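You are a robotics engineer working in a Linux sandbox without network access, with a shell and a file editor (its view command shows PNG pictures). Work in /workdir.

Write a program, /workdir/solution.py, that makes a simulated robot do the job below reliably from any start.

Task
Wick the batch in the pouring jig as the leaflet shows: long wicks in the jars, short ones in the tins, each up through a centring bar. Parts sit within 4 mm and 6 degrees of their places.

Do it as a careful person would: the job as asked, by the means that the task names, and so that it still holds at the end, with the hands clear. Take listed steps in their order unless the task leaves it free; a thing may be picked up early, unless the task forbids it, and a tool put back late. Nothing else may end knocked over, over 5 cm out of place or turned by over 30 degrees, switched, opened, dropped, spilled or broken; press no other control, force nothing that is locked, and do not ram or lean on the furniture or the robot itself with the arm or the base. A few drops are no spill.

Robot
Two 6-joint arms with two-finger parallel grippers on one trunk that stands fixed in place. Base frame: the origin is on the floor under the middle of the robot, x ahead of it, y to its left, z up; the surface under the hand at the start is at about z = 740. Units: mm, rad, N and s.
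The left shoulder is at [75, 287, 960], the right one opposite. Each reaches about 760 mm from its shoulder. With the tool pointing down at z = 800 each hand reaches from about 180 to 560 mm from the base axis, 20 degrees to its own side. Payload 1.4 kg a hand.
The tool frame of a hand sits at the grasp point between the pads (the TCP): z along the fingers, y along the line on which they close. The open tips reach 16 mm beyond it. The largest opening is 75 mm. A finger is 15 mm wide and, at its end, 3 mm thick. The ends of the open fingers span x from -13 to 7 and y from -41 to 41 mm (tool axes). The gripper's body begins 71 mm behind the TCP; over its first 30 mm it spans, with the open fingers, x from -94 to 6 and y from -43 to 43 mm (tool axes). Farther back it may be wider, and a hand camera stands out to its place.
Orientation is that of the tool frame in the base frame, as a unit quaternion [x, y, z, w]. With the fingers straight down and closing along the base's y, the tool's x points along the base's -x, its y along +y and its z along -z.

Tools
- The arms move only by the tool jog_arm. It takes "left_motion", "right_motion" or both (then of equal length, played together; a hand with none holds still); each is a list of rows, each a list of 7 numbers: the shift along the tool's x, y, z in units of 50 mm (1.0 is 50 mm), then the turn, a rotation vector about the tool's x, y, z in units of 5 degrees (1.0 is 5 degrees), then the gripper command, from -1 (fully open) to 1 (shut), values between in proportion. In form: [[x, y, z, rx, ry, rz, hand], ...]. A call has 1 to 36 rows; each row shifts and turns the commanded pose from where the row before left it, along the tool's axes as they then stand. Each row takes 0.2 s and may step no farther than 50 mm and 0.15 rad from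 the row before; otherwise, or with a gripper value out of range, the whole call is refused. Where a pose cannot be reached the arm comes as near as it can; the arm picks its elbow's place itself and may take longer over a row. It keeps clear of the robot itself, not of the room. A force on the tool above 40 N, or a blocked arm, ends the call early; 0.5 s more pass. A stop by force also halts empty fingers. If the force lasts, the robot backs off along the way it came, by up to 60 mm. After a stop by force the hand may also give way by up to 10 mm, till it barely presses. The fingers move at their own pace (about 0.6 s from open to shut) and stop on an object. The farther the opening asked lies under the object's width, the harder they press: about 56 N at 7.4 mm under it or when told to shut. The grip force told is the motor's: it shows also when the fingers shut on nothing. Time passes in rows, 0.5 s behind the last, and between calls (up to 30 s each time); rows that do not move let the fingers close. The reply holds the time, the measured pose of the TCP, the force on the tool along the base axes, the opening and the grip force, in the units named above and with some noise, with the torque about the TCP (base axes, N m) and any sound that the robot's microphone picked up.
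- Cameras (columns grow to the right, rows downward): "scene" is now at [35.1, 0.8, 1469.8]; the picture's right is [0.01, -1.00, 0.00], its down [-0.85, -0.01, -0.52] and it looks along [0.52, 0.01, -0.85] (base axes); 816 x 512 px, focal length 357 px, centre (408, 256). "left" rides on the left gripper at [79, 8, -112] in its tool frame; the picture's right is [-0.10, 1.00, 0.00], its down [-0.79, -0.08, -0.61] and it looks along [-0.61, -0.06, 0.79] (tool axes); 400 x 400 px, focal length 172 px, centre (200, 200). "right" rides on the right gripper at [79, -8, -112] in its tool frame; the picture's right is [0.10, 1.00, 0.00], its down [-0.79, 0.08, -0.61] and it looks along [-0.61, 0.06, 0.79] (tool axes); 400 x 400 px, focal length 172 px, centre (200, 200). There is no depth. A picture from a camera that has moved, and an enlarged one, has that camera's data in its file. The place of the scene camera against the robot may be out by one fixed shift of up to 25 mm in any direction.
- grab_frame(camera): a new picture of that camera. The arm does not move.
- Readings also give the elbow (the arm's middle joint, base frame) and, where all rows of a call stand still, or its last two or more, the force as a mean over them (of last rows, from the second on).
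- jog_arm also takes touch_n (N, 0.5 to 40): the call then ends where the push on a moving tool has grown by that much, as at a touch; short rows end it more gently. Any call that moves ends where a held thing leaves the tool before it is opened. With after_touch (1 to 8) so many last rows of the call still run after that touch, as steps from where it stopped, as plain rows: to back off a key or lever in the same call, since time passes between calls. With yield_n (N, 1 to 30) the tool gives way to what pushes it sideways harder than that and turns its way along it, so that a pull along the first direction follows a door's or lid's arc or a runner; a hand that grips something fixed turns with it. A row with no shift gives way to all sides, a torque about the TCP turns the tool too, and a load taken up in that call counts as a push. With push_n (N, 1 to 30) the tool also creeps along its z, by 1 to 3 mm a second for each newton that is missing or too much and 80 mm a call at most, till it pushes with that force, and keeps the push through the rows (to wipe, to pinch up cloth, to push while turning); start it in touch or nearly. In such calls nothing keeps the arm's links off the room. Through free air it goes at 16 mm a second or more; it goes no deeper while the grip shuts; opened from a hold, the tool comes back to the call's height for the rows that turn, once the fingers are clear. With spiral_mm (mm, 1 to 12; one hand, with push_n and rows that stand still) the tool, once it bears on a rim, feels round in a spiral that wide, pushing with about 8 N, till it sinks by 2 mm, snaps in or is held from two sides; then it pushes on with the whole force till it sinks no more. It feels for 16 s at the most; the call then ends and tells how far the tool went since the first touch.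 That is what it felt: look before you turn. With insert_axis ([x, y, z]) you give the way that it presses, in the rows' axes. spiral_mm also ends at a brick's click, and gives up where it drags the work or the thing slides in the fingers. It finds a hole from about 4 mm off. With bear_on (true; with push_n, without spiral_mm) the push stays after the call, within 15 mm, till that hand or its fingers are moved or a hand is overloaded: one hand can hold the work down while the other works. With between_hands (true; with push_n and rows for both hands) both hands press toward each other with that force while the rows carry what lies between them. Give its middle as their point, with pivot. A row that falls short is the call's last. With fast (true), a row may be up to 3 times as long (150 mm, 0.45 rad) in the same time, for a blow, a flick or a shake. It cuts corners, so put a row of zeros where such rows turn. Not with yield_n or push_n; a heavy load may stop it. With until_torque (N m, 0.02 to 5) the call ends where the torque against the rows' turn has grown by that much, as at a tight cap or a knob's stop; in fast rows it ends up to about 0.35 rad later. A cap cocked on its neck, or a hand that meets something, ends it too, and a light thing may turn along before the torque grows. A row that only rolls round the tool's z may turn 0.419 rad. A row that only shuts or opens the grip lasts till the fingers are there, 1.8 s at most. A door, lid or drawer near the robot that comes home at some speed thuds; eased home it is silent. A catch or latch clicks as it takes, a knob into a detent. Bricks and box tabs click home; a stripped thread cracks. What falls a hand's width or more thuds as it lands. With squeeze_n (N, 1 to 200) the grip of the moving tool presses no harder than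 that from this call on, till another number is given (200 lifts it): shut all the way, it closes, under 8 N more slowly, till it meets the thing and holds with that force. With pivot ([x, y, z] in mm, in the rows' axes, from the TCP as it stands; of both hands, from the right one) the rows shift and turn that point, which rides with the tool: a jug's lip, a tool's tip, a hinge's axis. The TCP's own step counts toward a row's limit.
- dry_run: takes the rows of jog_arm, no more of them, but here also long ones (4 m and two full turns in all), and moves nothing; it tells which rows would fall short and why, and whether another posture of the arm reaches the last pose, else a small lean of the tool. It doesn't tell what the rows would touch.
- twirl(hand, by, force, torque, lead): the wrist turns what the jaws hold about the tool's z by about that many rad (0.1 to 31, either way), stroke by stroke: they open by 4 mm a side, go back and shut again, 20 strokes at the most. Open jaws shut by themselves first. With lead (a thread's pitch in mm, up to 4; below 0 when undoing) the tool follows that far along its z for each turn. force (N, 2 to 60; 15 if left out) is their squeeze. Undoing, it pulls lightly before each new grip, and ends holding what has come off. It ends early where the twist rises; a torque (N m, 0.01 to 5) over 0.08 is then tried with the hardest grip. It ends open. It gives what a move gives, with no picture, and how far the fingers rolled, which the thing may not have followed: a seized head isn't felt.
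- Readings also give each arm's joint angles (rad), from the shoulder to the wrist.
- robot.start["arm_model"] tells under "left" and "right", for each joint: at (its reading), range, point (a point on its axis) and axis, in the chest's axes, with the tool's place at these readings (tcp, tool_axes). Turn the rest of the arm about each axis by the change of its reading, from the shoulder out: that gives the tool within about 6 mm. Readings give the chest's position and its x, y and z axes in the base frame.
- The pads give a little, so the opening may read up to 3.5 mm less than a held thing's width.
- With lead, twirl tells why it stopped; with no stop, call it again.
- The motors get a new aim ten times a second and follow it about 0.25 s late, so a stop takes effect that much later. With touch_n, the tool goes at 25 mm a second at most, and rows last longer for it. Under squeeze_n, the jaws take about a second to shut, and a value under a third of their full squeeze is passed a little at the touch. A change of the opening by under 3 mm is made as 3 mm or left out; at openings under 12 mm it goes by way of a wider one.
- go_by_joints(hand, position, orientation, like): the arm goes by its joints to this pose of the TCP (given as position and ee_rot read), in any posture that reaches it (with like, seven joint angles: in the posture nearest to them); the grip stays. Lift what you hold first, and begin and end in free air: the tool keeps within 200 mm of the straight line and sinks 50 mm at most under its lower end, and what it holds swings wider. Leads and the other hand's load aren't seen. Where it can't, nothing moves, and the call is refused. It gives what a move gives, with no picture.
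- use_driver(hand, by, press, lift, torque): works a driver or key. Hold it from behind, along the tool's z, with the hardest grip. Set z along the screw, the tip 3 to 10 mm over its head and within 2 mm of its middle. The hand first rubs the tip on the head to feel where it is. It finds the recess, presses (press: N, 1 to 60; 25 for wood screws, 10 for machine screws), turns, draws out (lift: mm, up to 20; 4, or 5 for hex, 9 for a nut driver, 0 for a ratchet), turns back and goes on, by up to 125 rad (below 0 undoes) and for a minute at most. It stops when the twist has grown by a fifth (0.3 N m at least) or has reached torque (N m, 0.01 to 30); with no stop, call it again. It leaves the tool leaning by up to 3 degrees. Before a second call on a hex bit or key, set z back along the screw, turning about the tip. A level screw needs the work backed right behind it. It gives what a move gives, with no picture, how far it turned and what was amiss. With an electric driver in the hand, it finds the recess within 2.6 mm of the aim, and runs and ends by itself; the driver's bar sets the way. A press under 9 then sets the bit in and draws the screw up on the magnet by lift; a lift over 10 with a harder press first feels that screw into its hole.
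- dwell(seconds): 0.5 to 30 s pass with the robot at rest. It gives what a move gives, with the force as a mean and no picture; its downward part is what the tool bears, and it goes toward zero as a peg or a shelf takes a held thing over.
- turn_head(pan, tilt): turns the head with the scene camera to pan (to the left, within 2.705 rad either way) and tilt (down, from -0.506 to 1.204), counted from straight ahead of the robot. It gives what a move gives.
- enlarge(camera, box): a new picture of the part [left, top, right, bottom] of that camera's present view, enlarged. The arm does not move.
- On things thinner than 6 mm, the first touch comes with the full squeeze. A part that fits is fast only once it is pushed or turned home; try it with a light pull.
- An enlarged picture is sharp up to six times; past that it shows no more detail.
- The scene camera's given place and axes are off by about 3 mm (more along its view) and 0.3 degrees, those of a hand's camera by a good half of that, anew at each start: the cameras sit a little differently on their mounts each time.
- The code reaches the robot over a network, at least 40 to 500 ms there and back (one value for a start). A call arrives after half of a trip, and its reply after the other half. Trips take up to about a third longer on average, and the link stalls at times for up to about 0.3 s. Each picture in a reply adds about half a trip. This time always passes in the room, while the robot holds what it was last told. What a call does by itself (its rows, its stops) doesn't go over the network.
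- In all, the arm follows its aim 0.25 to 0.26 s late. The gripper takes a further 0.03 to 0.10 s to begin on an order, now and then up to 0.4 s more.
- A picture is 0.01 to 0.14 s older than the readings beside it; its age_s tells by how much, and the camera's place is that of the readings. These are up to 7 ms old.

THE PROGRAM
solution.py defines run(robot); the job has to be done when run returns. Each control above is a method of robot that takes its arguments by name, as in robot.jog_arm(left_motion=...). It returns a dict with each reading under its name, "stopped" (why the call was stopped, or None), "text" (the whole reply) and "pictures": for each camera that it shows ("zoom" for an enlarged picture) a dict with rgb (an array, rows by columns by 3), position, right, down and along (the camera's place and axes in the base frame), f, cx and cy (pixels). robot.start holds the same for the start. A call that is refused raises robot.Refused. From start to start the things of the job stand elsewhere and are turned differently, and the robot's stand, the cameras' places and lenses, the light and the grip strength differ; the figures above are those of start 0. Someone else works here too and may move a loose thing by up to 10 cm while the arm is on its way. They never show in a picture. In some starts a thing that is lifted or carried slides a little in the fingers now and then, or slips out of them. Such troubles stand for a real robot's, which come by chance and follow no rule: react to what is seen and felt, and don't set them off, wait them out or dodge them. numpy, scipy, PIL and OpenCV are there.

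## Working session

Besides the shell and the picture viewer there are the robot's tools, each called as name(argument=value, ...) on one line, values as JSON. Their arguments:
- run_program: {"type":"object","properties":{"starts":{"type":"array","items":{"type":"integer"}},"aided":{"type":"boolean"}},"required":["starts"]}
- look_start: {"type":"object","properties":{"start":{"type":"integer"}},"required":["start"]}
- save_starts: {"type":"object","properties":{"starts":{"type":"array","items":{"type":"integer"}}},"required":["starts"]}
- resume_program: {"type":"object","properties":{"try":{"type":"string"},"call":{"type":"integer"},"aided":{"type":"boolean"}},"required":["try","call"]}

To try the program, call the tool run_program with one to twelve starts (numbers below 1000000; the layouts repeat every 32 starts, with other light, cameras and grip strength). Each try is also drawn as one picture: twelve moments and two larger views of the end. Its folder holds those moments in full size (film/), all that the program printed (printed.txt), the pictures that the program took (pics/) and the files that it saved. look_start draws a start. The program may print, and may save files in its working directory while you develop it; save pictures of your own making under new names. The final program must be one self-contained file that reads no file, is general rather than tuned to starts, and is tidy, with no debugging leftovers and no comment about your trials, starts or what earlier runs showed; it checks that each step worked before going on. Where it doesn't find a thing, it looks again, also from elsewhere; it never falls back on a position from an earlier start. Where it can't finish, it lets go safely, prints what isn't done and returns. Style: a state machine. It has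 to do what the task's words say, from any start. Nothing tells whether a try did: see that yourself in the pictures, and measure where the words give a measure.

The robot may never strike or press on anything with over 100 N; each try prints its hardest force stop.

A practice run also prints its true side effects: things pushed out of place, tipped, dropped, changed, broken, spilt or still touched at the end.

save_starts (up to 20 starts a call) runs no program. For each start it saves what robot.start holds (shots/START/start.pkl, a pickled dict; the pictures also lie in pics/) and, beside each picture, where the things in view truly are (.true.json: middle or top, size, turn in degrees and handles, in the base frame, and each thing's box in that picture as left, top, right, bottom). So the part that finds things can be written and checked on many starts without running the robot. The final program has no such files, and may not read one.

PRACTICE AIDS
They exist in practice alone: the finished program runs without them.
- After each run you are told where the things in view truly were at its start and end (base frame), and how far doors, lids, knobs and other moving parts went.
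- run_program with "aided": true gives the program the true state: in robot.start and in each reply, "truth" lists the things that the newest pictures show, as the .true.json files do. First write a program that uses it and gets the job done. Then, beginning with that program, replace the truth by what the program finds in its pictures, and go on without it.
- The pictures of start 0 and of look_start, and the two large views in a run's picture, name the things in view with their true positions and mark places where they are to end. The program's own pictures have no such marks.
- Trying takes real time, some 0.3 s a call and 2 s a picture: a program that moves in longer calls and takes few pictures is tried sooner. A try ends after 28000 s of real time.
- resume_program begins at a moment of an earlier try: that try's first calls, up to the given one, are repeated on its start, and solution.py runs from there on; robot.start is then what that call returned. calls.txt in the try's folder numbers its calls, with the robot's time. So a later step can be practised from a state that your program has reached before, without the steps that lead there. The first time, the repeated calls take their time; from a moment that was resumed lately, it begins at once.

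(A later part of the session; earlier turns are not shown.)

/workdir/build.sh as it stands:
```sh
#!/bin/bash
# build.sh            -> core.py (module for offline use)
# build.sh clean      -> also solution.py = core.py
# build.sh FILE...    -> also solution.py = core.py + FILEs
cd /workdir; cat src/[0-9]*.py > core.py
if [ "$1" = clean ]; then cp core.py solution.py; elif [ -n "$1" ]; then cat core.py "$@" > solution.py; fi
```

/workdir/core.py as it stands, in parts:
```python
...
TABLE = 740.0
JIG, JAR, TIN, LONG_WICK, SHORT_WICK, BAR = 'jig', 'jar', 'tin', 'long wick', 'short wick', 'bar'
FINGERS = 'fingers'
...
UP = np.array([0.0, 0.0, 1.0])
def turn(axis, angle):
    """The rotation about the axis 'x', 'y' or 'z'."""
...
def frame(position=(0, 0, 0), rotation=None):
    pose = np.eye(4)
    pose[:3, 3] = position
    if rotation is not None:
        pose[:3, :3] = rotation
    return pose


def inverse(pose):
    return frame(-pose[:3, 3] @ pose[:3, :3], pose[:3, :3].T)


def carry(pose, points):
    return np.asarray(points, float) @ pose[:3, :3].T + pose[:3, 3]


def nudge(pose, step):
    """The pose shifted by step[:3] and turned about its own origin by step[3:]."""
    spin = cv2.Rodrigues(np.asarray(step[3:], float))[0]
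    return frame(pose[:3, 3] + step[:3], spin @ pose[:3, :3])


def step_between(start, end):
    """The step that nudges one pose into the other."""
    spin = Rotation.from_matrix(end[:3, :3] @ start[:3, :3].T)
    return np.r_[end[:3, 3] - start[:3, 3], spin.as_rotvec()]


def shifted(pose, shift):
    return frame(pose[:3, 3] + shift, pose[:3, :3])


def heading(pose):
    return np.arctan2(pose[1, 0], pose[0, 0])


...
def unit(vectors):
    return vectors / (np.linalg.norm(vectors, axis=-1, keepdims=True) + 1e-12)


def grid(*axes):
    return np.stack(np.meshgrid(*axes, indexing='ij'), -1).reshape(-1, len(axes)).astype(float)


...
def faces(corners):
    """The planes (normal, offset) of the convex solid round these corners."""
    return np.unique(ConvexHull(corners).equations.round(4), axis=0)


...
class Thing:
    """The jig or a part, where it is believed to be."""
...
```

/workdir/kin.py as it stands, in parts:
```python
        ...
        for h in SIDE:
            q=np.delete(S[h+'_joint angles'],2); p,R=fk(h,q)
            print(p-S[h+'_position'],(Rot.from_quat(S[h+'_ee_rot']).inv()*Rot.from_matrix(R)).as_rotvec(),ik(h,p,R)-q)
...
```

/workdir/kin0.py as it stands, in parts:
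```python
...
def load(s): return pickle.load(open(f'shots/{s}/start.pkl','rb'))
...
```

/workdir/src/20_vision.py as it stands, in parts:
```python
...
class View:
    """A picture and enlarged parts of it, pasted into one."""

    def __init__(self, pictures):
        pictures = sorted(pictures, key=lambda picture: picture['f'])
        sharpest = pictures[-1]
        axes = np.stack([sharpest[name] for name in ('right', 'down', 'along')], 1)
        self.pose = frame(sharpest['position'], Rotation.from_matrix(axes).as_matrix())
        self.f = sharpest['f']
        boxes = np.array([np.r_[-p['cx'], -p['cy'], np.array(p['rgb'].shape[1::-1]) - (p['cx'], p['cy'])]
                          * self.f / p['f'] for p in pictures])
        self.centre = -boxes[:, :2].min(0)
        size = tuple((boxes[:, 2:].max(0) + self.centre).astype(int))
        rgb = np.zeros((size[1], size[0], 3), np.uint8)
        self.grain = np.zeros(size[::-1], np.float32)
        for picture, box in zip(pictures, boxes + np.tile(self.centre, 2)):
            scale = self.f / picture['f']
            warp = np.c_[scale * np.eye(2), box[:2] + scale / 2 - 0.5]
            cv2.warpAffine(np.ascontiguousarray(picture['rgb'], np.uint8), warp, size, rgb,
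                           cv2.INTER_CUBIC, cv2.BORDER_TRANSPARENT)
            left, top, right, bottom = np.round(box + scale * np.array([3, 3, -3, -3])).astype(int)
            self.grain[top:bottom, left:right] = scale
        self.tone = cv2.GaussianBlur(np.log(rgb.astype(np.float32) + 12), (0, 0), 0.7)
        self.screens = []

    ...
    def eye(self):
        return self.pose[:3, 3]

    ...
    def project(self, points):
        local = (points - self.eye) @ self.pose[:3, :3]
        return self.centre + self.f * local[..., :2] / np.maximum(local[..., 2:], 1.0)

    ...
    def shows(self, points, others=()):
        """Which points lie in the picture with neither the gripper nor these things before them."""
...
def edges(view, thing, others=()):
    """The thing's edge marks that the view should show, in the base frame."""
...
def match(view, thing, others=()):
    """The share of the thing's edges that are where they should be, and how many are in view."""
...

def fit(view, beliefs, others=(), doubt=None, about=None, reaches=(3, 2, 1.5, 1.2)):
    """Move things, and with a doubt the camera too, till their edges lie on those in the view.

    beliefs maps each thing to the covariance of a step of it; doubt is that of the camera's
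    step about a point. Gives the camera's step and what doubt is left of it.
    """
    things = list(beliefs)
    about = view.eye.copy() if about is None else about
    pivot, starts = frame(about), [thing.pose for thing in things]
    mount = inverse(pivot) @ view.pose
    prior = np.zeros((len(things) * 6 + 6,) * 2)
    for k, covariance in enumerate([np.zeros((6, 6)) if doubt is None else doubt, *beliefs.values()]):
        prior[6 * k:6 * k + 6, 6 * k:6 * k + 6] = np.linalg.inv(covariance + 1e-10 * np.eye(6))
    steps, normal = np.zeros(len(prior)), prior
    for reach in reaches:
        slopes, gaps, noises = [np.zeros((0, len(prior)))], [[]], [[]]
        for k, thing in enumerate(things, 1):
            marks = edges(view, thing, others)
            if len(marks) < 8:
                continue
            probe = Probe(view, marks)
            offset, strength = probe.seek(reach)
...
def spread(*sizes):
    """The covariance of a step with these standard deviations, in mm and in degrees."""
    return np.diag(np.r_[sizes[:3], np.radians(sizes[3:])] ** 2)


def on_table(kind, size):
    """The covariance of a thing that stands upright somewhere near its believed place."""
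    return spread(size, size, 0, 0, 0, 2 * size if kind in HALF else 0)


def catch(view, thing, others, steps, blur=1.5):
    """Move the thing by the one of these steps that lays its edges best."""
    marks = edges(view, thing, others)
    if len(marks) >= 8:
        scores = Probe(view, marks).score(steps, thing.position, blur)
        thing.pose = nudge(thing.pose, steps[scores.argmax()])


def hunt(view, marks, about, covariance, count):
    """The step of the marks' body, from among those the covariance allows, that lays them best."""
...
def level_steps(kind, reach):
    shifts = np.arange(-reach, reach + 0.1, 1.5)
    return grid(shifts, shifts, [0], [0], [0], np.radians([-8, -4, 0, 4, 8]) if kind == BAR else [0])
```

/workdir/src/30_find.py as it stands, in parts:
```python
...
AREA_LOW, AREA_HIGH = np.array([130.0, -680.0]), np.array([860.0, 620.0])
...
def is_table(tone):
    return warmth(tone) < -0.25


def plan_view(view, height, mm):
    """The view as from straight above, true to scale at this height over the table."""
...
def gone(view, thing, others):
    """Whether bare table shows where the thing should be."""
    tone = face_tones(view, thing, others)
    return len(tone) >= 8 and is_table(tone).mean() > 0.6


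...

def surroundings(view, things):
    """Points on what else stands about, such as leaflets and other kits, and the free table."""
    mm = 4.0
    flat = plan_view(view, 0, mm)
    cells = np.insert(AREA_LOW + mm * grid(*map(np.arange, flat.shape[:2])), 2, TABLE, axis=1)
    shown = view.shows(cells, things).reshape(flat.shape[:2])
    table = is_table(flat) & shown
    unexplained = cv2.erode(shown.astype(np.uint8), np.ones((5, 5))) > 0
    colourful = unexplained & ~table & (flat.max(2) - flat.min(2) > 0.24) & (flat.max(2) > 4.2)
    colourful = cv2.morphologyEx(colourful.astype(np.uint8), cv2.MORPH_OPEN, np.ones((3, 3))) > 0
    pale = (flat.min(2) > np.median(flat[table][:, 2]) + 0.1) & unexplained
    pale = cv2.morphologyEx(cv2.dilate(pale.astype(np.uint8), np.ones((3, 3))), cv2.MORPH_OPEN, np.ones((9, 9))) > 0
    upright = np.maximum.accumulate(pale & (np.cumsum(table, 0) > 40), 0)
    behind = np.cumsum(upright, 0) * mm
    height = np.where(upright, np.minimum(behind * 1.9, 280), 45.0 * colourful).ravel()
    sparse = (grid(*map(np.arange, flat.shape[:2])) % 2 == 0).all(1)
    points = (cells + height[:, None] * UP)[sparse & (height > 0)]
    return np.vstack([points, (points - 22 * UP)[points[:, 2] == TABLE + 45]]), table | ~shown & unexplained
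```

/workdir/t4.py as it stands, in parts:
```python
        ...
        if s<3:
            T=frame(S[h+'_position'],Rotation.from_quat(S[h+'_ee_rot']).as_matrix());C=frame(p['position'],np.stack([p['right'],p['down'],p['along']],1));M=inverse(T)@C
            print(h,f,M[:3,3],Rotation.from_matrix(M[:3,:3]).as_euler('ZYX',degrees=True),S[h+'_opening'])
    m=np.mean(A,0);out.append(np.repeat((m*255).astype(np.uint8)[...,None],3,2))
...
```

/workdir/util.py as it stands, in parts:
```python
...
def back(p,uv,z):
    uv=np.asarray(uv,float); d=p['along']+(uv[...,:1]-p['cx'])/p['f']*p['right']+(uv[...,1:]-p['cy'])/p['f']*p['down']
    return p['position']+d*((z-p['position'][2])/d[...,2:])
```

View /workdir/v/m.png

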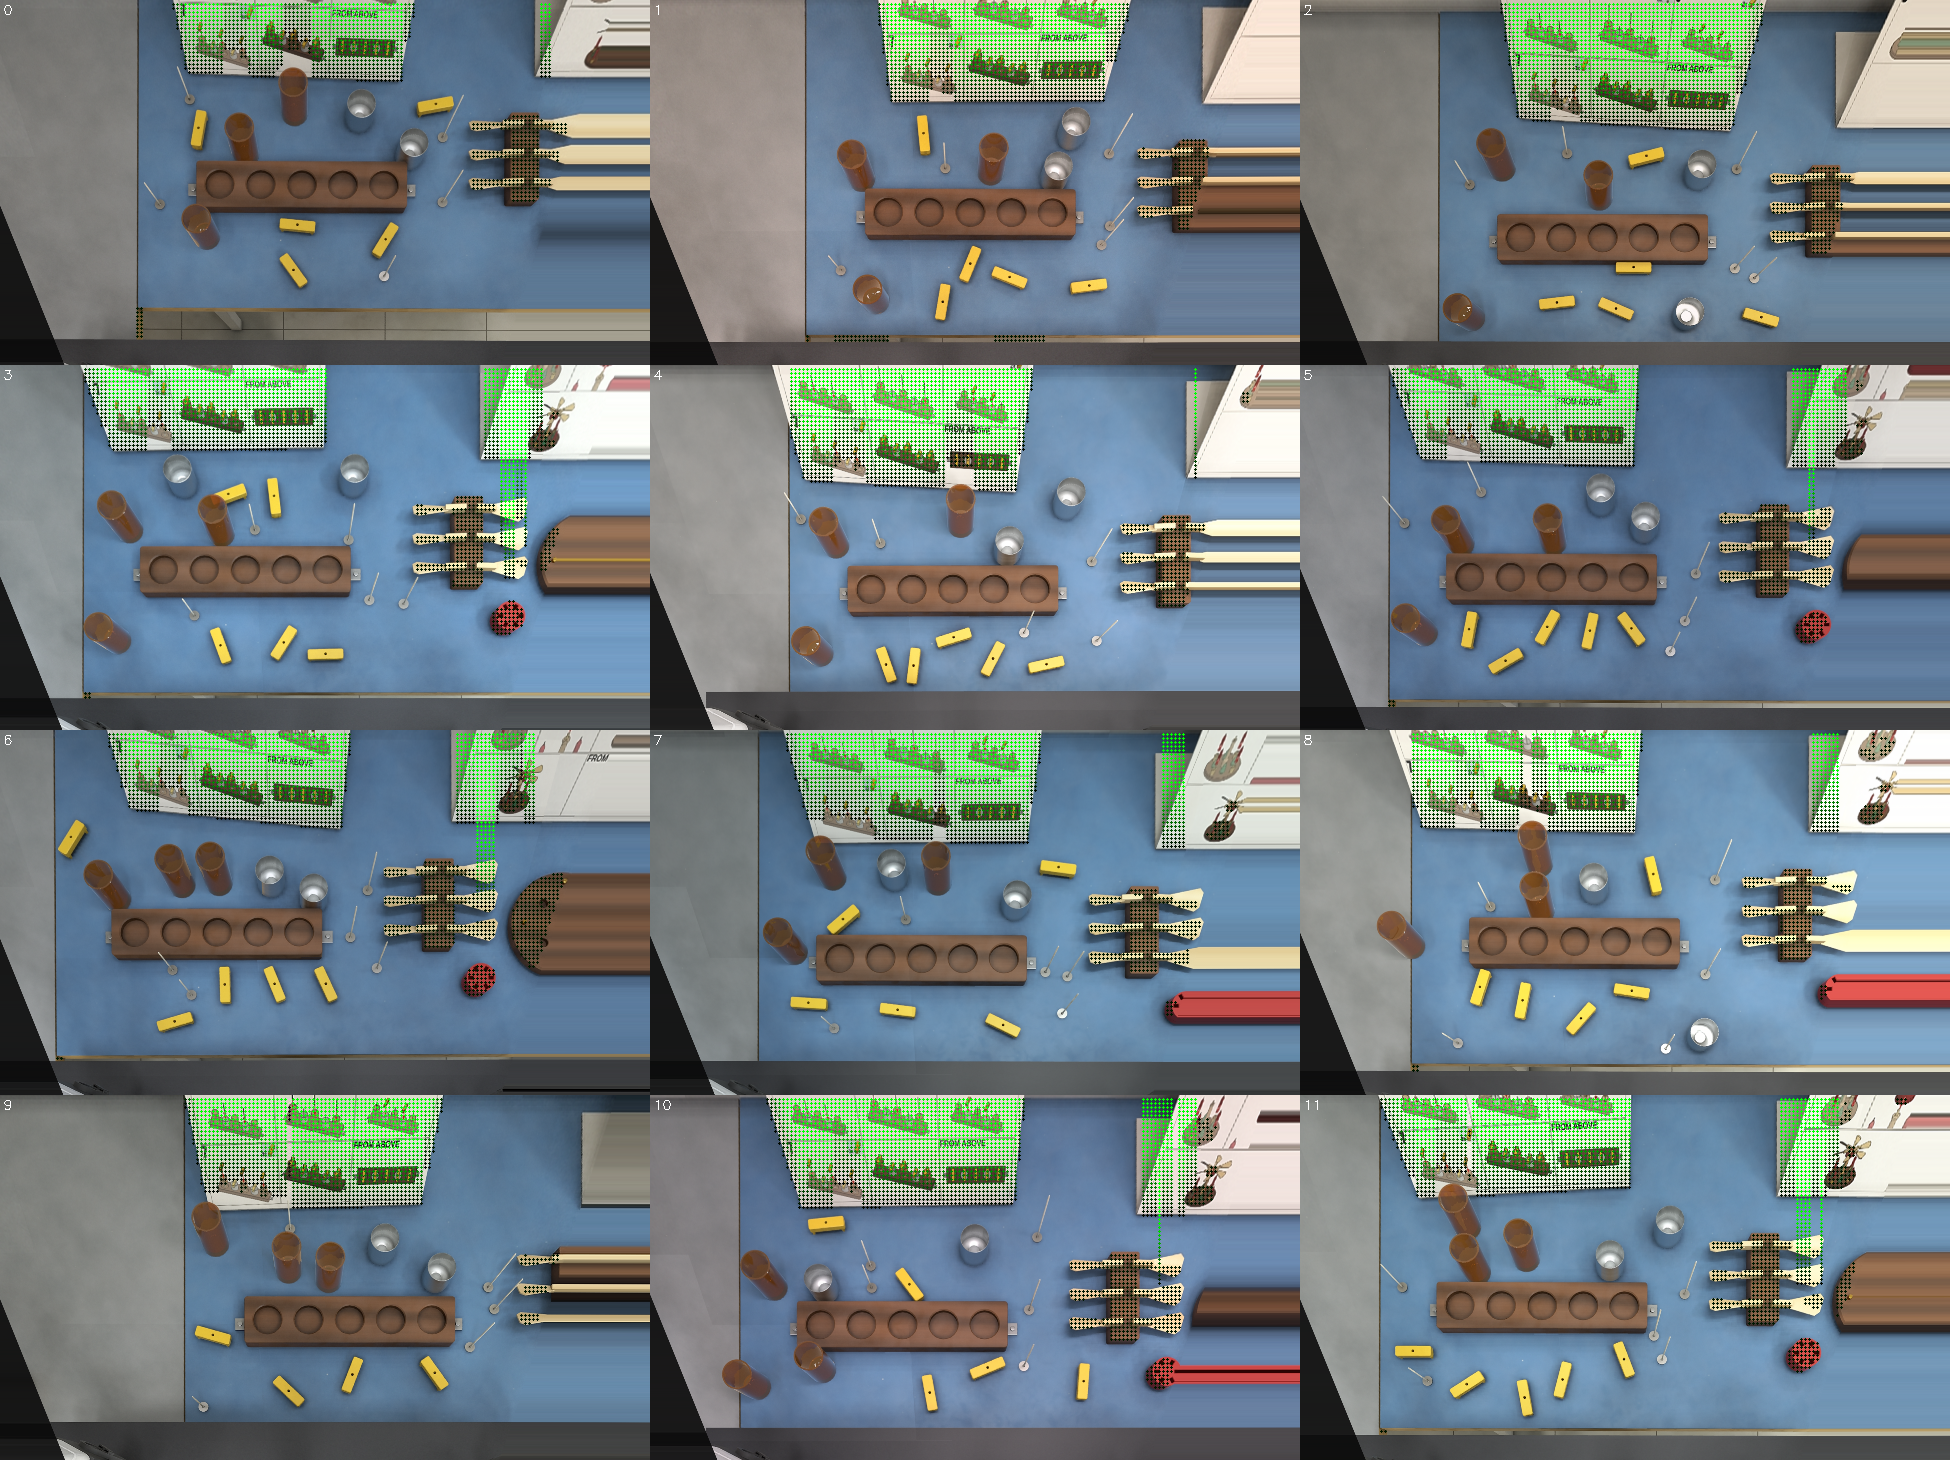

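```bash
cd /workdir && python3 - <<'E'
s=open('src/30_find.py').read()
s=s[:s.index("def surroundings")]+'''def surroundings(view, things):
    """Points on what else stands about, such as leaflets and other kits, and on the table."""
    mm = 4.0
    flat = plan_view(view, 0, mm)
    index = grid(*map(np.arange, flat.shape[:2]))
    cells = np.insert(AREA_LOW + mm * index, 2, TABLE, axis=1)
    shown = view.shows(cells, things).reshape(flat.shape[:2])
    table = is_table(flat) & shown
    colourful = (cv2.erode(np.uint8(shown), np.ones((5, 5))) > 0) & ~table & (np.ptp(flat, axis=2) > 0.24)
    colourful = cv2.morphologyEx(np.uint8(colourful & (flat.max(2) > 4.2)), cv2.MORPH_OPEN, np.ones((3, 3)))
    pale = np.uint8(shown & (flat.min(2) > np.median(flat[table][:, 2]) + 0.05))
    points = []
    for contour in cv2.findContours(pale, cv2.RETR_EXTERNAL, cv2.CHAIN_APPROX_SIMPLE)[0]:
        sheet = cv2.fillConvexPoly(np.zeros_like(pale), cv2.convexHull(contour), 1)
        if cv2.contourArea(contour) * mm ** 2 > 80 ** 2 and sheet[-1].any():
            colourful[sheet > 0] = 0
            columns = np.flatnonzero(sheet.any(0) & (np.cumsum(table, 0)[-1] > 25))[::2]
            foot = np.c_[AREA_LOW + mm * np.c_[sheet.argmax(0)[columns], columns], np.full(len(columns), TABLE)]
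            points += [foot + height * np.array([0.55, 0, 1]) for height in range(0, 200, 12)]
    marked = cells[(colourful.ravel() > 0) & (index % 2 == 0).all(1)]
    rays = (view.eye - marked) / (view.eye[2] - TABLE)
    points += [marked + height * rays for height in (10, 28, 46)]
    cloth = cv2.erode(cv2.morphologyEx(np.uint8(table), cv2.MORPH_CLOSE, np.ones((35, 35))), np.ones((21, 21)))
    return np.vstack(points), cells[(cloth.ravel() > 0) & (index % 4 == 0).all(1)]


'''
open('src/30_find.py','w').write(s)
E
cat > src/40_arm.py <<'E'
# --------------------------------------------------------------------------------------
# The arms
# --------------------------------------------------------------------------------------

JOINT_LOW = np.array([-2.583, -1.536, 0.035, -1.536, 0.035, -2.059])
JOINT_HIGH = np.array([3.019, 2.059, 3.054, 1.536, 3.107, 2.059])
STRAIGHT_ELBOW = np.arctan2(60, 245)
PARKED = np.array([-1.1, 0.0, 1.6, 1.4, np.pi / 2, 0.0])
DOWN = np.diag([-1.0, 1.0, -1.0])
WIDEST, SQUEEZE = 75.0, 25.0
FRICTION_LAG = np.array([[-3, -13, -15, -10, -6, -7], [7, 13, 8, 10, 7, 9]]) / 1000


def tool_pose(side, joints):
    """Where the joint readings put the tool; side is 1 for the left arm and -1 for the right."""
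    axes = turn('z', -side * joints[0])
    point = np.array([60, 300 * side, 960]) + 20 * axes[:, 0]
    for angle, link in ((joints[1], (0, 0, 264)), (joints[2] - np.pi / 2, (245, 0, 60)),
                        (joints[3] - np.pi / 2, (0, 0, -74))):
        axes = axes @ turn('y', angle)
        point = point + axes @ link
    axes = axes @ turn('x', side * (joints[4] - np.pi / 2)) @ turn('z', side * joints[5])
    return frame(point + axes @ (-44, 0, -166.3), axes @ DOWN)


def tool_joints(side, pose):
    """The joint readings for a tool pose; None where it is out of reach."""
    wrist = carry(pose, (-44, 0, -166.3)) - (60, 300 * side, 960)
    swing = np.arctan2(wrist[1], wrist[0])
    axes = turn('z', -swing) @ pose[:3, :3] @ DOWN
    pitch, lean = np.arctan2(axes[0, 2], axes[2, 2]), -np.arcsin(np.clip(axes[1, 2], -1, 1))
    roll = heading(turn('x', -lean) @ turn('y', -pitch) @ axes)
    out, rise = np.hypot(*wrist[:2]) - 20 + 74 * np.sin(pitch), wrist[2] + 74 * np.cos(pitch)
    upper, fore = 264, np.hypot(245, 60)
    cosine = (out ** 2 + rise ** 2 - upper ** 2 - fore ** 2) / (2 * upper * fore)
    if abs(cosine) > 1:
        return None
    bend = np.arccos(cosine)
    shoulder = np.arctan2(out, rise) - np.arctan2(fore * np.sin(bend), upper + fore * np.cos(bend))
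    elbow = bend + STRAIGHT_ELBOW
    return np.array([-side * swing, shoulder, elbow, pitch + np.pi - shoulder - elbow,
                     np.pi / 2 + side * lean, side * roll])


def leeway(joints):
    """How far the posture is from a joint's stop or a stretched elbow."""
    if joints is None:
        return -1.0
    return min((joints - JOINT_LOW).min(), (JOINT_HIGH - joints).min(), (joints[2] - STRAIGHT_ELBOW - 0.2) / 2)


def hand_axes(azimuth, tilt):
    """Fingers that close level and lean from straight down toward the azimuth."""
    return turn('z', azimuth) @ turn('y', -tilt) @ DOWN


@functools.lru_cache(None)
def gripper_corners(opening):
    """Convex pieces of the gripper in the tool frame: two tips, two fingers, body, wrist, beam, camera."""
    def slab(z, back, thickness, side):
        return grid([back, 7.5], side * (opening / 2 + np.array([0, thickness])), [z])

    sections = ((16, -5, 3), (-15, -31, 7), (-72, -94, 28))
    pieces = [np.vstack([slab(*sections[k], side), slab(*sections[k + 1], side)]) for k in (0, 1) for side in (-1, 1)]
    wide = max(50, opening / 2 + 30)
    camera = grid([-15, 15], [-24, 24], [-28, 1]) @ turn('y', np.radians(-37.7)).T + (79, 0, -113)
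    beam = np.vstack([grid([-14], [-8, 8], [-133, -117]), grid([87], [-16, 16], [-130, -114])])
    return pieces + [grid([-96, 10], [-wide, wide], [-105, -71]), grid([-92, 0], [-45, 45], [-220, -105]), beam, camera]


@functools.lru_cache(None)
def gripper_faces(opening):
    return [faces(corners) for corners in gripper_corners(opening)]


class Arm:
    """One arm, with what its camera has shown of how far it is from its readings."""

    # Errors: six of the joints, a step of the tool, a shift of the base, and a passing rest.
    ERROR_SIZES = np.r_[np.radians([1.8] * 6), 2, 2, 2, np.radians([2] * 3), 15, 15, 4,
                        1.3, 1.3, 1.3, np.radians([0.35] * 3)]

    def __init__(self, robot, name):
        self.robot, self.name, self.side = robot, name, 1 if name == 'left' else -1
        self.errors, self.doubt = np.zeros(21), np.diag(self.ERROR_SIZES ** 2)
        self.lag, self.grip = FRICTION_LAG.copy(), -1.0
        self.read(robot.start)
        self.aim, self.looked_from = None, self.joints
        self.given_mount = inverse(tool_pose(self.side, self.joints)) @ View([robot.start['pictures'][name]]).pose
        self.mount = self.given_mount

    def read(self, reply):
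        coarse = np.delete(reply[self.name + '_joint angles'], 2)
        fine = tool_joints(self.side, frame(reply[self.name + '_position'], tool_pose(self.side, coarse)[:3, :3]))
        self.joints = coarse if fine is None else fine
        self.opening = reply[self.name + '_opening']

    def pose_at(self, joints, errors=None):
        errors = self.errors if errors is None else errors
        pose = tool_pose(self.side, joints + errors[:6]) @ nudge(frame(), errors[6:12])
        return nudge(shifted(pose, errors[12:15]), errors[15:])

    def joints_for(self, pose):
        pose = shifted(nudge(pose, -self.errors[15:]), -self.errors[12:15])
        joints = tool_joints(self.side, pose @ inverse(nudge(frame(), self.errors[6:12])))
        return None if joints is None else joints - self.errors[:6]

    def leeway(self, pose):
        return leeway(self.joints_for(pose))

    @property
    def pose(self):
        return self.pose_at(self.joints)

    @property
    def parked(self):
        return np.abs(self.joints - PARKED).max() < 0.1

    def within_reach(self, pose):
        """The pose, drawn toward the shoulder as far as the arm needs."""
        inward = unit((np.array([60, 300 * self.side, 0]) - pose[:3, 3]) * [1, 1, 0])
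        for distance in range(0, 200, 3):
            joints = self.joints_for(shifted(pose, distance * inward))
            if joints is not None and joints[2] > STRAIGHT_ELBOW + 0.25:
                return shifted(pose, distance * inward)
        return pose

    # Moving

    def go_by_joints(self, joints):
        pose = tool_pose(self.side, joints)
        self.read(self.robot.go_by_joints(hand=self.name, position=pose[:3, 3].tolist(),
                                          orientation=Rotation.from_matrix(pose[:3, :3]).as_quat().tolist()))
        self.aim = joints.copy()

    def jog(self, aims, **options):
        """Lead the joints' aim through these postures. False if the robot stopped on the way."""
        aims = np.clip(aims, JOINT_LOW + 0.002, JOINT_HIGH - 0.002)
        rows, last = [], tool_pose(self.side, self.joints if self.aim is None else self.aim)
        for aim in aims:
            goal = tool_pose(self.side, aim)
            step = step_between(last, goal)
            count = int(max(np.linalg.norm(step[:3]) / 48, np.linalg.norm(step[3:]) / 0.145)) + 1
            for _ in range(count):
                local = step.reshape(2, 3) @ last[:3, :3] / count
                rows.append([*(local[0] / 50).tolist(), *(local[1] / np.radians(5)).tolist(), self.grip])
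                last = nudge(last, step / count)
        for first in range(0, len(rows), 36):
            reply = self.robot.jog_arm(**{self.name + '_motion': rows[first:first + 36]}, **options)
            self.read(reply)
            if reply['stopped']:
                self.aim = self.joints.copy()
                return False
        self.aim = aims[-1]
        return True

    def follow(self, poses, learn=True):
        """Pass through these poses, leading each joint by what its friction holds it back."""
        aim, anchor, aims = self.aim, self.joints, []
        way, run = np.zeros(6, int), np.zeros(6)
        for pose in poses:
            joints = self.joints_for(self.within_reach(pose))
            if joints is None:
                return False
            moving, rising = np.abs(joints - anchor) > 0.002, (joints > anchor).astype(int)
            run = np.where(moving, np.abs(joints - anchor) + run * (rising == way), run)
            way, anchor = np.where(moving, rising, way), np.where(moving, joints, anchor)
            aim = np.where(run > 0, joints + self.lag[way, range(6)], aim)
            aims.append(aim)
        if not self.jog(aims + [aim]):
            return False
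        if learn:
            surprise = np.clip(self.aim - self.joints - self.lag[way, range(6)], -0.008, 0.008)
            self.lag[way, range(6)] += 0.25 * surprise * (run > 0.02)
        return True

    def glide(self, goal, pace=12.0, learn=True):
        """Go straight to the goal, easing in, at about so many mm a row."""
        start = self.pose
        step = step_between(start, goal)
        count = int(1.5 * max(np.linalg.norm(step[:3]), 250 * np.linalg.norm(step[3:])) / pace) + 2
        return self.follow([nudge(start, share * step) for share in eased(count)], learn)

    def settle(self, goal, point, across, along=1.5):
        """Bring a point of the tool to where the goal has it, by feedback on the readings."""
        for _ in range(8):
            if np.linalg.norm(step_between(self.pose, goal)[3:]) > np.radians(1.2):
                self.glide(goal)
            here = carry(self.pose, point)
            miss = carry(goal, point) - here
            if np.hypot(*miss[:2]) < across and abs(miss[2]) < along:
                return True
            slopes = [carry(self.pose_at(self.joints + 1e-4 * axis), point) - here for axis in np.eye(6)[:3]]
            need = np.r_[np.linalg.solve(np.transpose(slopes) / 1e-4, miss), 0, 0, 0]
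            sign = np.where(need > 0, 1, -1)
            wound = np.maximum(sign * (self.aim - self.joints), sign * self.lag[(sign + 1) // 2, range(6)] - 0.002)
            aim = np.where(np.abs(need) > 0.0008, self.joints + need + sign * wound, self.aim)
            if not self.jog([(self.aim + aim) / 2, aim, aim]):
                return False
        return False

    def route(self, goal, height, pace):
        """Level poses at this height, from over the hand to over the goal."""
        ends = [self.joints_for(self.within_reach(shifted(pose, (height - pose[2, 3]) * UP)))
                for pose in (self.pose, goal)]
        if ends[0] is None or ends[1] is None:
            return []
        count = int(np.abs((ends[1] - ends[0]) * [560, 400, 400, 250, 250, 200]).max() / pace) + 2
        poses = [self.pose_at(ends[0] + share * (ends[1] - ends[0])) for share in np.linspace(0, 1, count)]
        return [shifted(pose, (height - pose[2, 3]) * UP) for pose in poses]

    def travel(self, goal, height, pace):
        """Go to the goal by way of this height."""
        def climb(pose):
            count = int(abs(height - pose[2, 3]) / pace * 1.5) + 1
            return [shifted(pose, share * (height - pose[2, 3]) * UP) for share in eased(count)]

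        level = self.route(goal, height, pace)
        return bool(level) and self.follow(climb(self.pose) + level + climb(goal)[::-1] + [goal])

    def set_opening(self, opening):
        """Give the opening for the moves to come."""
        self.grip = float(np.clip(1 - 2 * opening / WIDEST, -1, 1))

    def work_fingers(self, opening):
        self.set_opening(opening)
        return self.jog([self.aim] * 2, squeeze_n=SQUEEZE)

    # Looking

    def look(self, points):
        """A view from the hand, enlarged round these points."""
        picture = self.robot.grab_frame(camera=self.name)['pictures'][self.name]
        view = View([picture])
        joints = tool_joints(self.side, view.pose @ inverse(self.given_mount))
        self.joints = self.joints if joints is None else joints
        kept = np.exp(-np.linalg.norm(self.joints - self.looked_from) / 0.7)
        fade = np.r_[np.ones(15), np.full(6, kept)]
        self.errors, self.looked_from = fade * self.errors, self.joints
        self.doubt = np.outer(fade, fade) * self.doubt + np.diag((1 - fade ** 2) * self.ERROR_SIZES ** 2)
        view.pose = self.pose @ self.mount
        pixels, size = view.project(np.asarray(points)), picture['rgb'].shape[0]
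        half = np.clip(np.ptp(pixels, axis=0).max() / 2 + 14, size / 7, size / 3)
        middle = np.clip((pixels.min(0) + pixels.max(0)) / 2, half, size - half)
        zoom = self.robot.enlarge(camera=self.name, box=np.r_[middle - half, middle + half].tolist())
        view = View([picture, zoom['pictures']['zoom']])
        view.pose = self.pose @ self.mount
        view.screens = [(inverse(self.mount), planes - [0, 0, 0, 1.2])
                        for planes in gripper_faces(round(self.opening))[:5]]
        return view

    def centre_camera(self, view):
        """Find from the open fingers how the camera really sits on the gripper."""
        screens, view.screens = view.screens, []
        fingers, shifts = Thing(FINGERS, self.pose), np.arange(-5, 5.1, 1)
        catch(view, fingers, [], grid(shifts, shifts, shifts, [0], [0], [0]), blur=1.0)
        fit(view, {fingers: spread(5, 5, 5, 0, 0, 0)}, reaches=(2, 1.5, 1.2))
        found = match(view, fingers)[0] > 0.7
        if found:
            self.mount = inverse(fingers.pose) @ view.pose
        view.pose = self.pose @ self.mount
        view.screens = [(inverse(self.mount), planes) for _, planes in screens]
        return found

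    def locate(self, view, landmarks, unsure=None, screens=()):
        """Learn from a view of the landmarks where the hand is; unsure things move to fit it."""
        start, unsure = self.pose, unsure or {}
        slopes = np.transpose([step_between(start, self.pose_at(self.joints, self.errors + 1e-3 * change))
                               for change in np.diag(self.ERROR_SIZES)]) / (1e-3 * self.ERROR_SIZES)
        doubt = slopes @ self.doubt @ slopes.T + spread(0.2, 0.2, 0.2, 0.08, 0.08, 0.08)
        fixed = {Thing(thing.kind, thing.pose): on_table(thing.kind, 0 if thing.kind == JIG else 0.8)
                 for thing in landmarks if thing not in unsure and np.linalg.norm(thing.position - view.eye) < 520}
        everything = [*fixed, *unsure, *screens]
        marks = np.vstack([edges(view, thing, everything) for thing in fixed] + [np.zeros((0, 10))])
        if len(marks) > 60:
            count = 2500 if np.trace(doubt[:3, :3]) > 100 else 400
            step = hunt(view, marks[::len(marks) // 300 + 1], start[:3, 3], 2 * doubt, count)
            view.pose = start @ inverse(nudge(start, step)) @ view.pose
        for thing in unsure:
            catch(view, thing, everything, level_steps(thing.kind, 9))
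        first = step_between(start, view.pose @ inverse(self.mount))
        step, left = fit(view, {**fixed, **unsure}, everything, doubt, start[:3, 3], first)
        shares = np.array([match(view, thing, everything) for thing in [*fixed, *unsure]] + [(0, 1)])
        if np.average(shares[:, 0], weights=shares[:, 1]) < 0.55:
            view.pose = start @ self.mount
            return False
        gain = self.doubt @ slopes.T @ np.linalg.inv(doubt)
        self.errors = self.errors + gain @ step
        self.doubt = self.doubt - gain @ (doubt - left) @ gain.T
        self.errors[15:] += step_between(self.pose, view.pose @ inverse(self.mount))
        return True


def eased(count):
    """Shares of a way, from after its start to its end, slow at both."""
    return (1 - np.cos(np.pi * np.arange(1, count + 1) / count)) / 2


E
python3 - <<'E'
s=open('/workdir/src/20_vision.py').read()
s=s.replace("def fit(view, beliefs, others=(), doubt=None, about=None, reaches=(3, 2, 1.5, 1.2)):","def fit(view, beliefs, others=(), doubt=None, about=None, taken=(0,) * 6, reaches=(3, 2, 1.5, 1.2)):")
s=s.replace("""    step about a point. Gives the camera's step and what doubt is left of it.""","""    step about a point, of which some may be taken already. Gives the camera's whole step and
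    what doubt is left of it.""")
s=s.replace("    mount = inverse(pivot) @ view.pose\n","    mount = inverse(nudge(pivot, taken)) @ view.pose\n")
s=s.replace("steps, normal = np.zeros(len(prior)), prior","steps, normal = np.r_[taken, np.zeros(6 * len(things))], prior")
open('/workdir/src/20_vision.py','w').write(s)
E
./build.sh; cat > t7.py <<'E'
from dev import *
class Fake:
    def __init__(s,st): s.start=st
    def grab_frame(s,camera): return {'pictures':{camera:s.pic}}
    def enlarge(s,camera,box): return {'pictures':{'zoom':s.pic}}
U=np.r_[1,1,1,57.3,57.3,57.3]
for s in map(int,sys.argv[1:]):
    _,jig,F=pickle.load(open(f'v/head{s}.pkl','rb'));R=Fake(pickle.load(open(f'shots/{s}/start.pkl','rb')));arms={h:Arm(R,h) for h in ('left','right')}
    seen=set()
    for l in pickle.load(open(f'runs/007_start{s}/cal.pkl','rb')):
        a=arms[l['h']];a.read(l['r']);R.pic=l['pic'];t0=time.time();v=a.look([jig.position])
        if a not in seen: seen.add(a);a.centre_camera(v)
        p=a.pose;ok=a.locate(v,[jig]+F)
        print(s,l['h'][0],int(ok),step_between(p,a.pose)*U,'jig %.2f %d'%match(v,jig,F),'%.1fs'%(time.time()-t0),[t.kind for t in F if gone(v,t,F+[jig])] or '')
    print([a.errors[12:15] for a in arms.values()])
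E
python3 t7.py 0 4 9
```

```text
0 l 1 [-8.32 -8.84 -1.01 -1.07 -2.76  0.25] jig 0.92 281 0.6s 
0 l 1 [ 0.38  0.32  0.75  0.22  0.06 -0.4 ] jig 0.99 392 0.3s 
0 l 1 [-0.28  1.38  0.43 -0.55 -0.4  -0.17] jig 0.97 267 0.2s 
0 l 1 [-1.76 -0.35 -0.71  0.46 -0.04 -0.21] jig 0.97 266 0.3s 
0 l 1 [-0.51  0.38 -0.12 -0.2   0.04 -0.03] jig 0.99 295 0.2s 
0 l 1 [ 0.93  0.25 -0.25  0.15 -0.89  0.34] jig 0.94 375 0.2s 
0 l 1 [ 0.43  1.6  -1.71  0.18  0.03  0.11] jig 0.99 400 0.3s 
0 r 1 [-7.03 -7.21 -0.99 -2.46 -0.14 -2.44] jig 0.92 285 0.7s 
0 r 1 [-2.33 -0.57 -1.43  0.08  0.14  0.07] jig 0.99 390 0.3s 
0 r 1 [ 0.18 -0.65  0.16  0.36 -0.35 -0.14] jig 0.97 261 0.2s 
0 r 1 [-1.6   0.01 -0.38 -0.58  0.36  0.22] jig 0.97 268 0.3s 
0 r 1 [ 0.45 -0.63 -0.5   0.12 -0.47 -0.03] jig 0.98 329 0.3s 
0 r 1 [ 1.15 -0.96 -0.17 -0.44 -0.3  -0.33] jig 0.88 367 0.2s 
0 r 1 [ 1.52 -1.26 -0.49 -0.28 -0.23 -0.13] jig 0.99 405 0.3s 
[array([-17.1 ,  -2.67,  -1.79]), array([-3.81, -5.57,  0.53])]
4 l 1 [17.79 -5.14  0.38  1.35 -0.11  1.65] jig 0.85 418 0.8s 
4 l 1 [-3.2   1.52 -2.31  0.31 -0.36 -0.05] jig 0.93 261 0.2s 
4 l 1 [-0.25 -0.63  0.8  -0.66  0.05 -0.2 ] jig 0.91 80 0.2s 
4 l 1 [-1.72 -0.94 -0.95  0.81 -0.1   0.06] jig 0.97 186 0.2s 
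4 l 1 [ 0.71  0.5   1.2  -0.45 -0.03 -0.04] jig 1.00 37 0.2s 
4 l 1 [0.74 0.82 0.35 0.63 0.63 0.32] jig 0.72 315 0.3s 
4 l 1 [-0.6   1.03 -0.26  0.57 -1.2   0.02] jig 0.90 369 0.3s 
4 r 1 [14.33  0.26 -2.69  0.84 -3.62 -3.82] jig 0.87 409 0.9s 
4 r 1 [-3.6   0.44  0.61  0.22  0.13  0.21] jig 0.99 239 0.2s 
4 r 1 [ 2.04  0.55  1.64  0.42 -0.03 -0.03] jig 0.86 72 0.2s 
4 r 1 [-2.   -0.06 -2.15 -0.59  0.05  0.24] jig 1.00 135 0.2s 
4 r 1 [ 0.48 -0.22  1.74  0.27 -0.09 -0.16] jig 0.00 4 0.2s 
4 r 1 [ 1.94 -1.31 -1.05 -0.62 -0.38 -0.26] jig 0.89 282 0.3s 
4 r 1 [ 0.56 -1.19 -0.6   0.03 -0.66 -0.23] jig 0.91 369 0.3s 
[array([16.37, -5.83,  0.86]), array([ 1.76, -9.88, -1.14])]
9 l 1 [15.76  6.08 -2.69  2.44  1.74  4.59] jig 0.94 375 0.9s ['short wick']
9 l 1 [-3.9   2.19 -1.74  0.29 -0.09 -0.29] jig 0.95 305 0.2s 
9 l 1 [ 2.88 -3.28  1.12 -0.45  0.11 -0.03] jig 1.00 40 0.1s ['short wick']
9 l 1 [-0.8  -0.6  -2.58  0.84  0.25 -0.16] jig 0.96 273 0.2s 
9 l 1 [ 1.08  0.15  1.78  0.07 -0.27  0.05] jig 1.00 23 0.2s 
9 l 1 [ 0.58  0.95 -0.07  1.13  0.71  0.35] jig 0.91 261 0.3s ['short wick']
9 l 1 [-0.55  3.04  0.18  0.39 -0.89  0.03] jig 0.85 269 0.3s 
9 r 1 [14.14  1.64 -1.84  3.48  0.03  0.1 ] jig 0.89 401 0.9s ['short wick']
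9 r 1 [-1.22 -0.92 -0.53 -0.7   0.19  0.03] jig 0.97 172 0.3s ['short wick']
9 r 1 [ 0.34  0.79  0.54  0.22  0.24 -0.05] jig 0.88 127 0.2s ['short wick']
9 r 1 [-2.29  0.4  -0.99 -0.21 -0.27  0.37] jig 1.00 71 0.2s 
9 r 1 [-0.49  0.13  1.03  0.02  0.49  0.01] jig 1.00 44 0.3s ['short wick']
9 r 1 [ 1.04 -0.15 -1.08  0.03 -0.27 -0.35] jig 0.88 222 0.3s ['short wick']
9 r 1 [ 0.46 -0.56 -0.01 -0.37 -0.69 -0.31] jig 0.89 269 0.3s 
[array([28.04,  3.29,  0.62]), array([ 9.23, -5.41,  0.01])]
```

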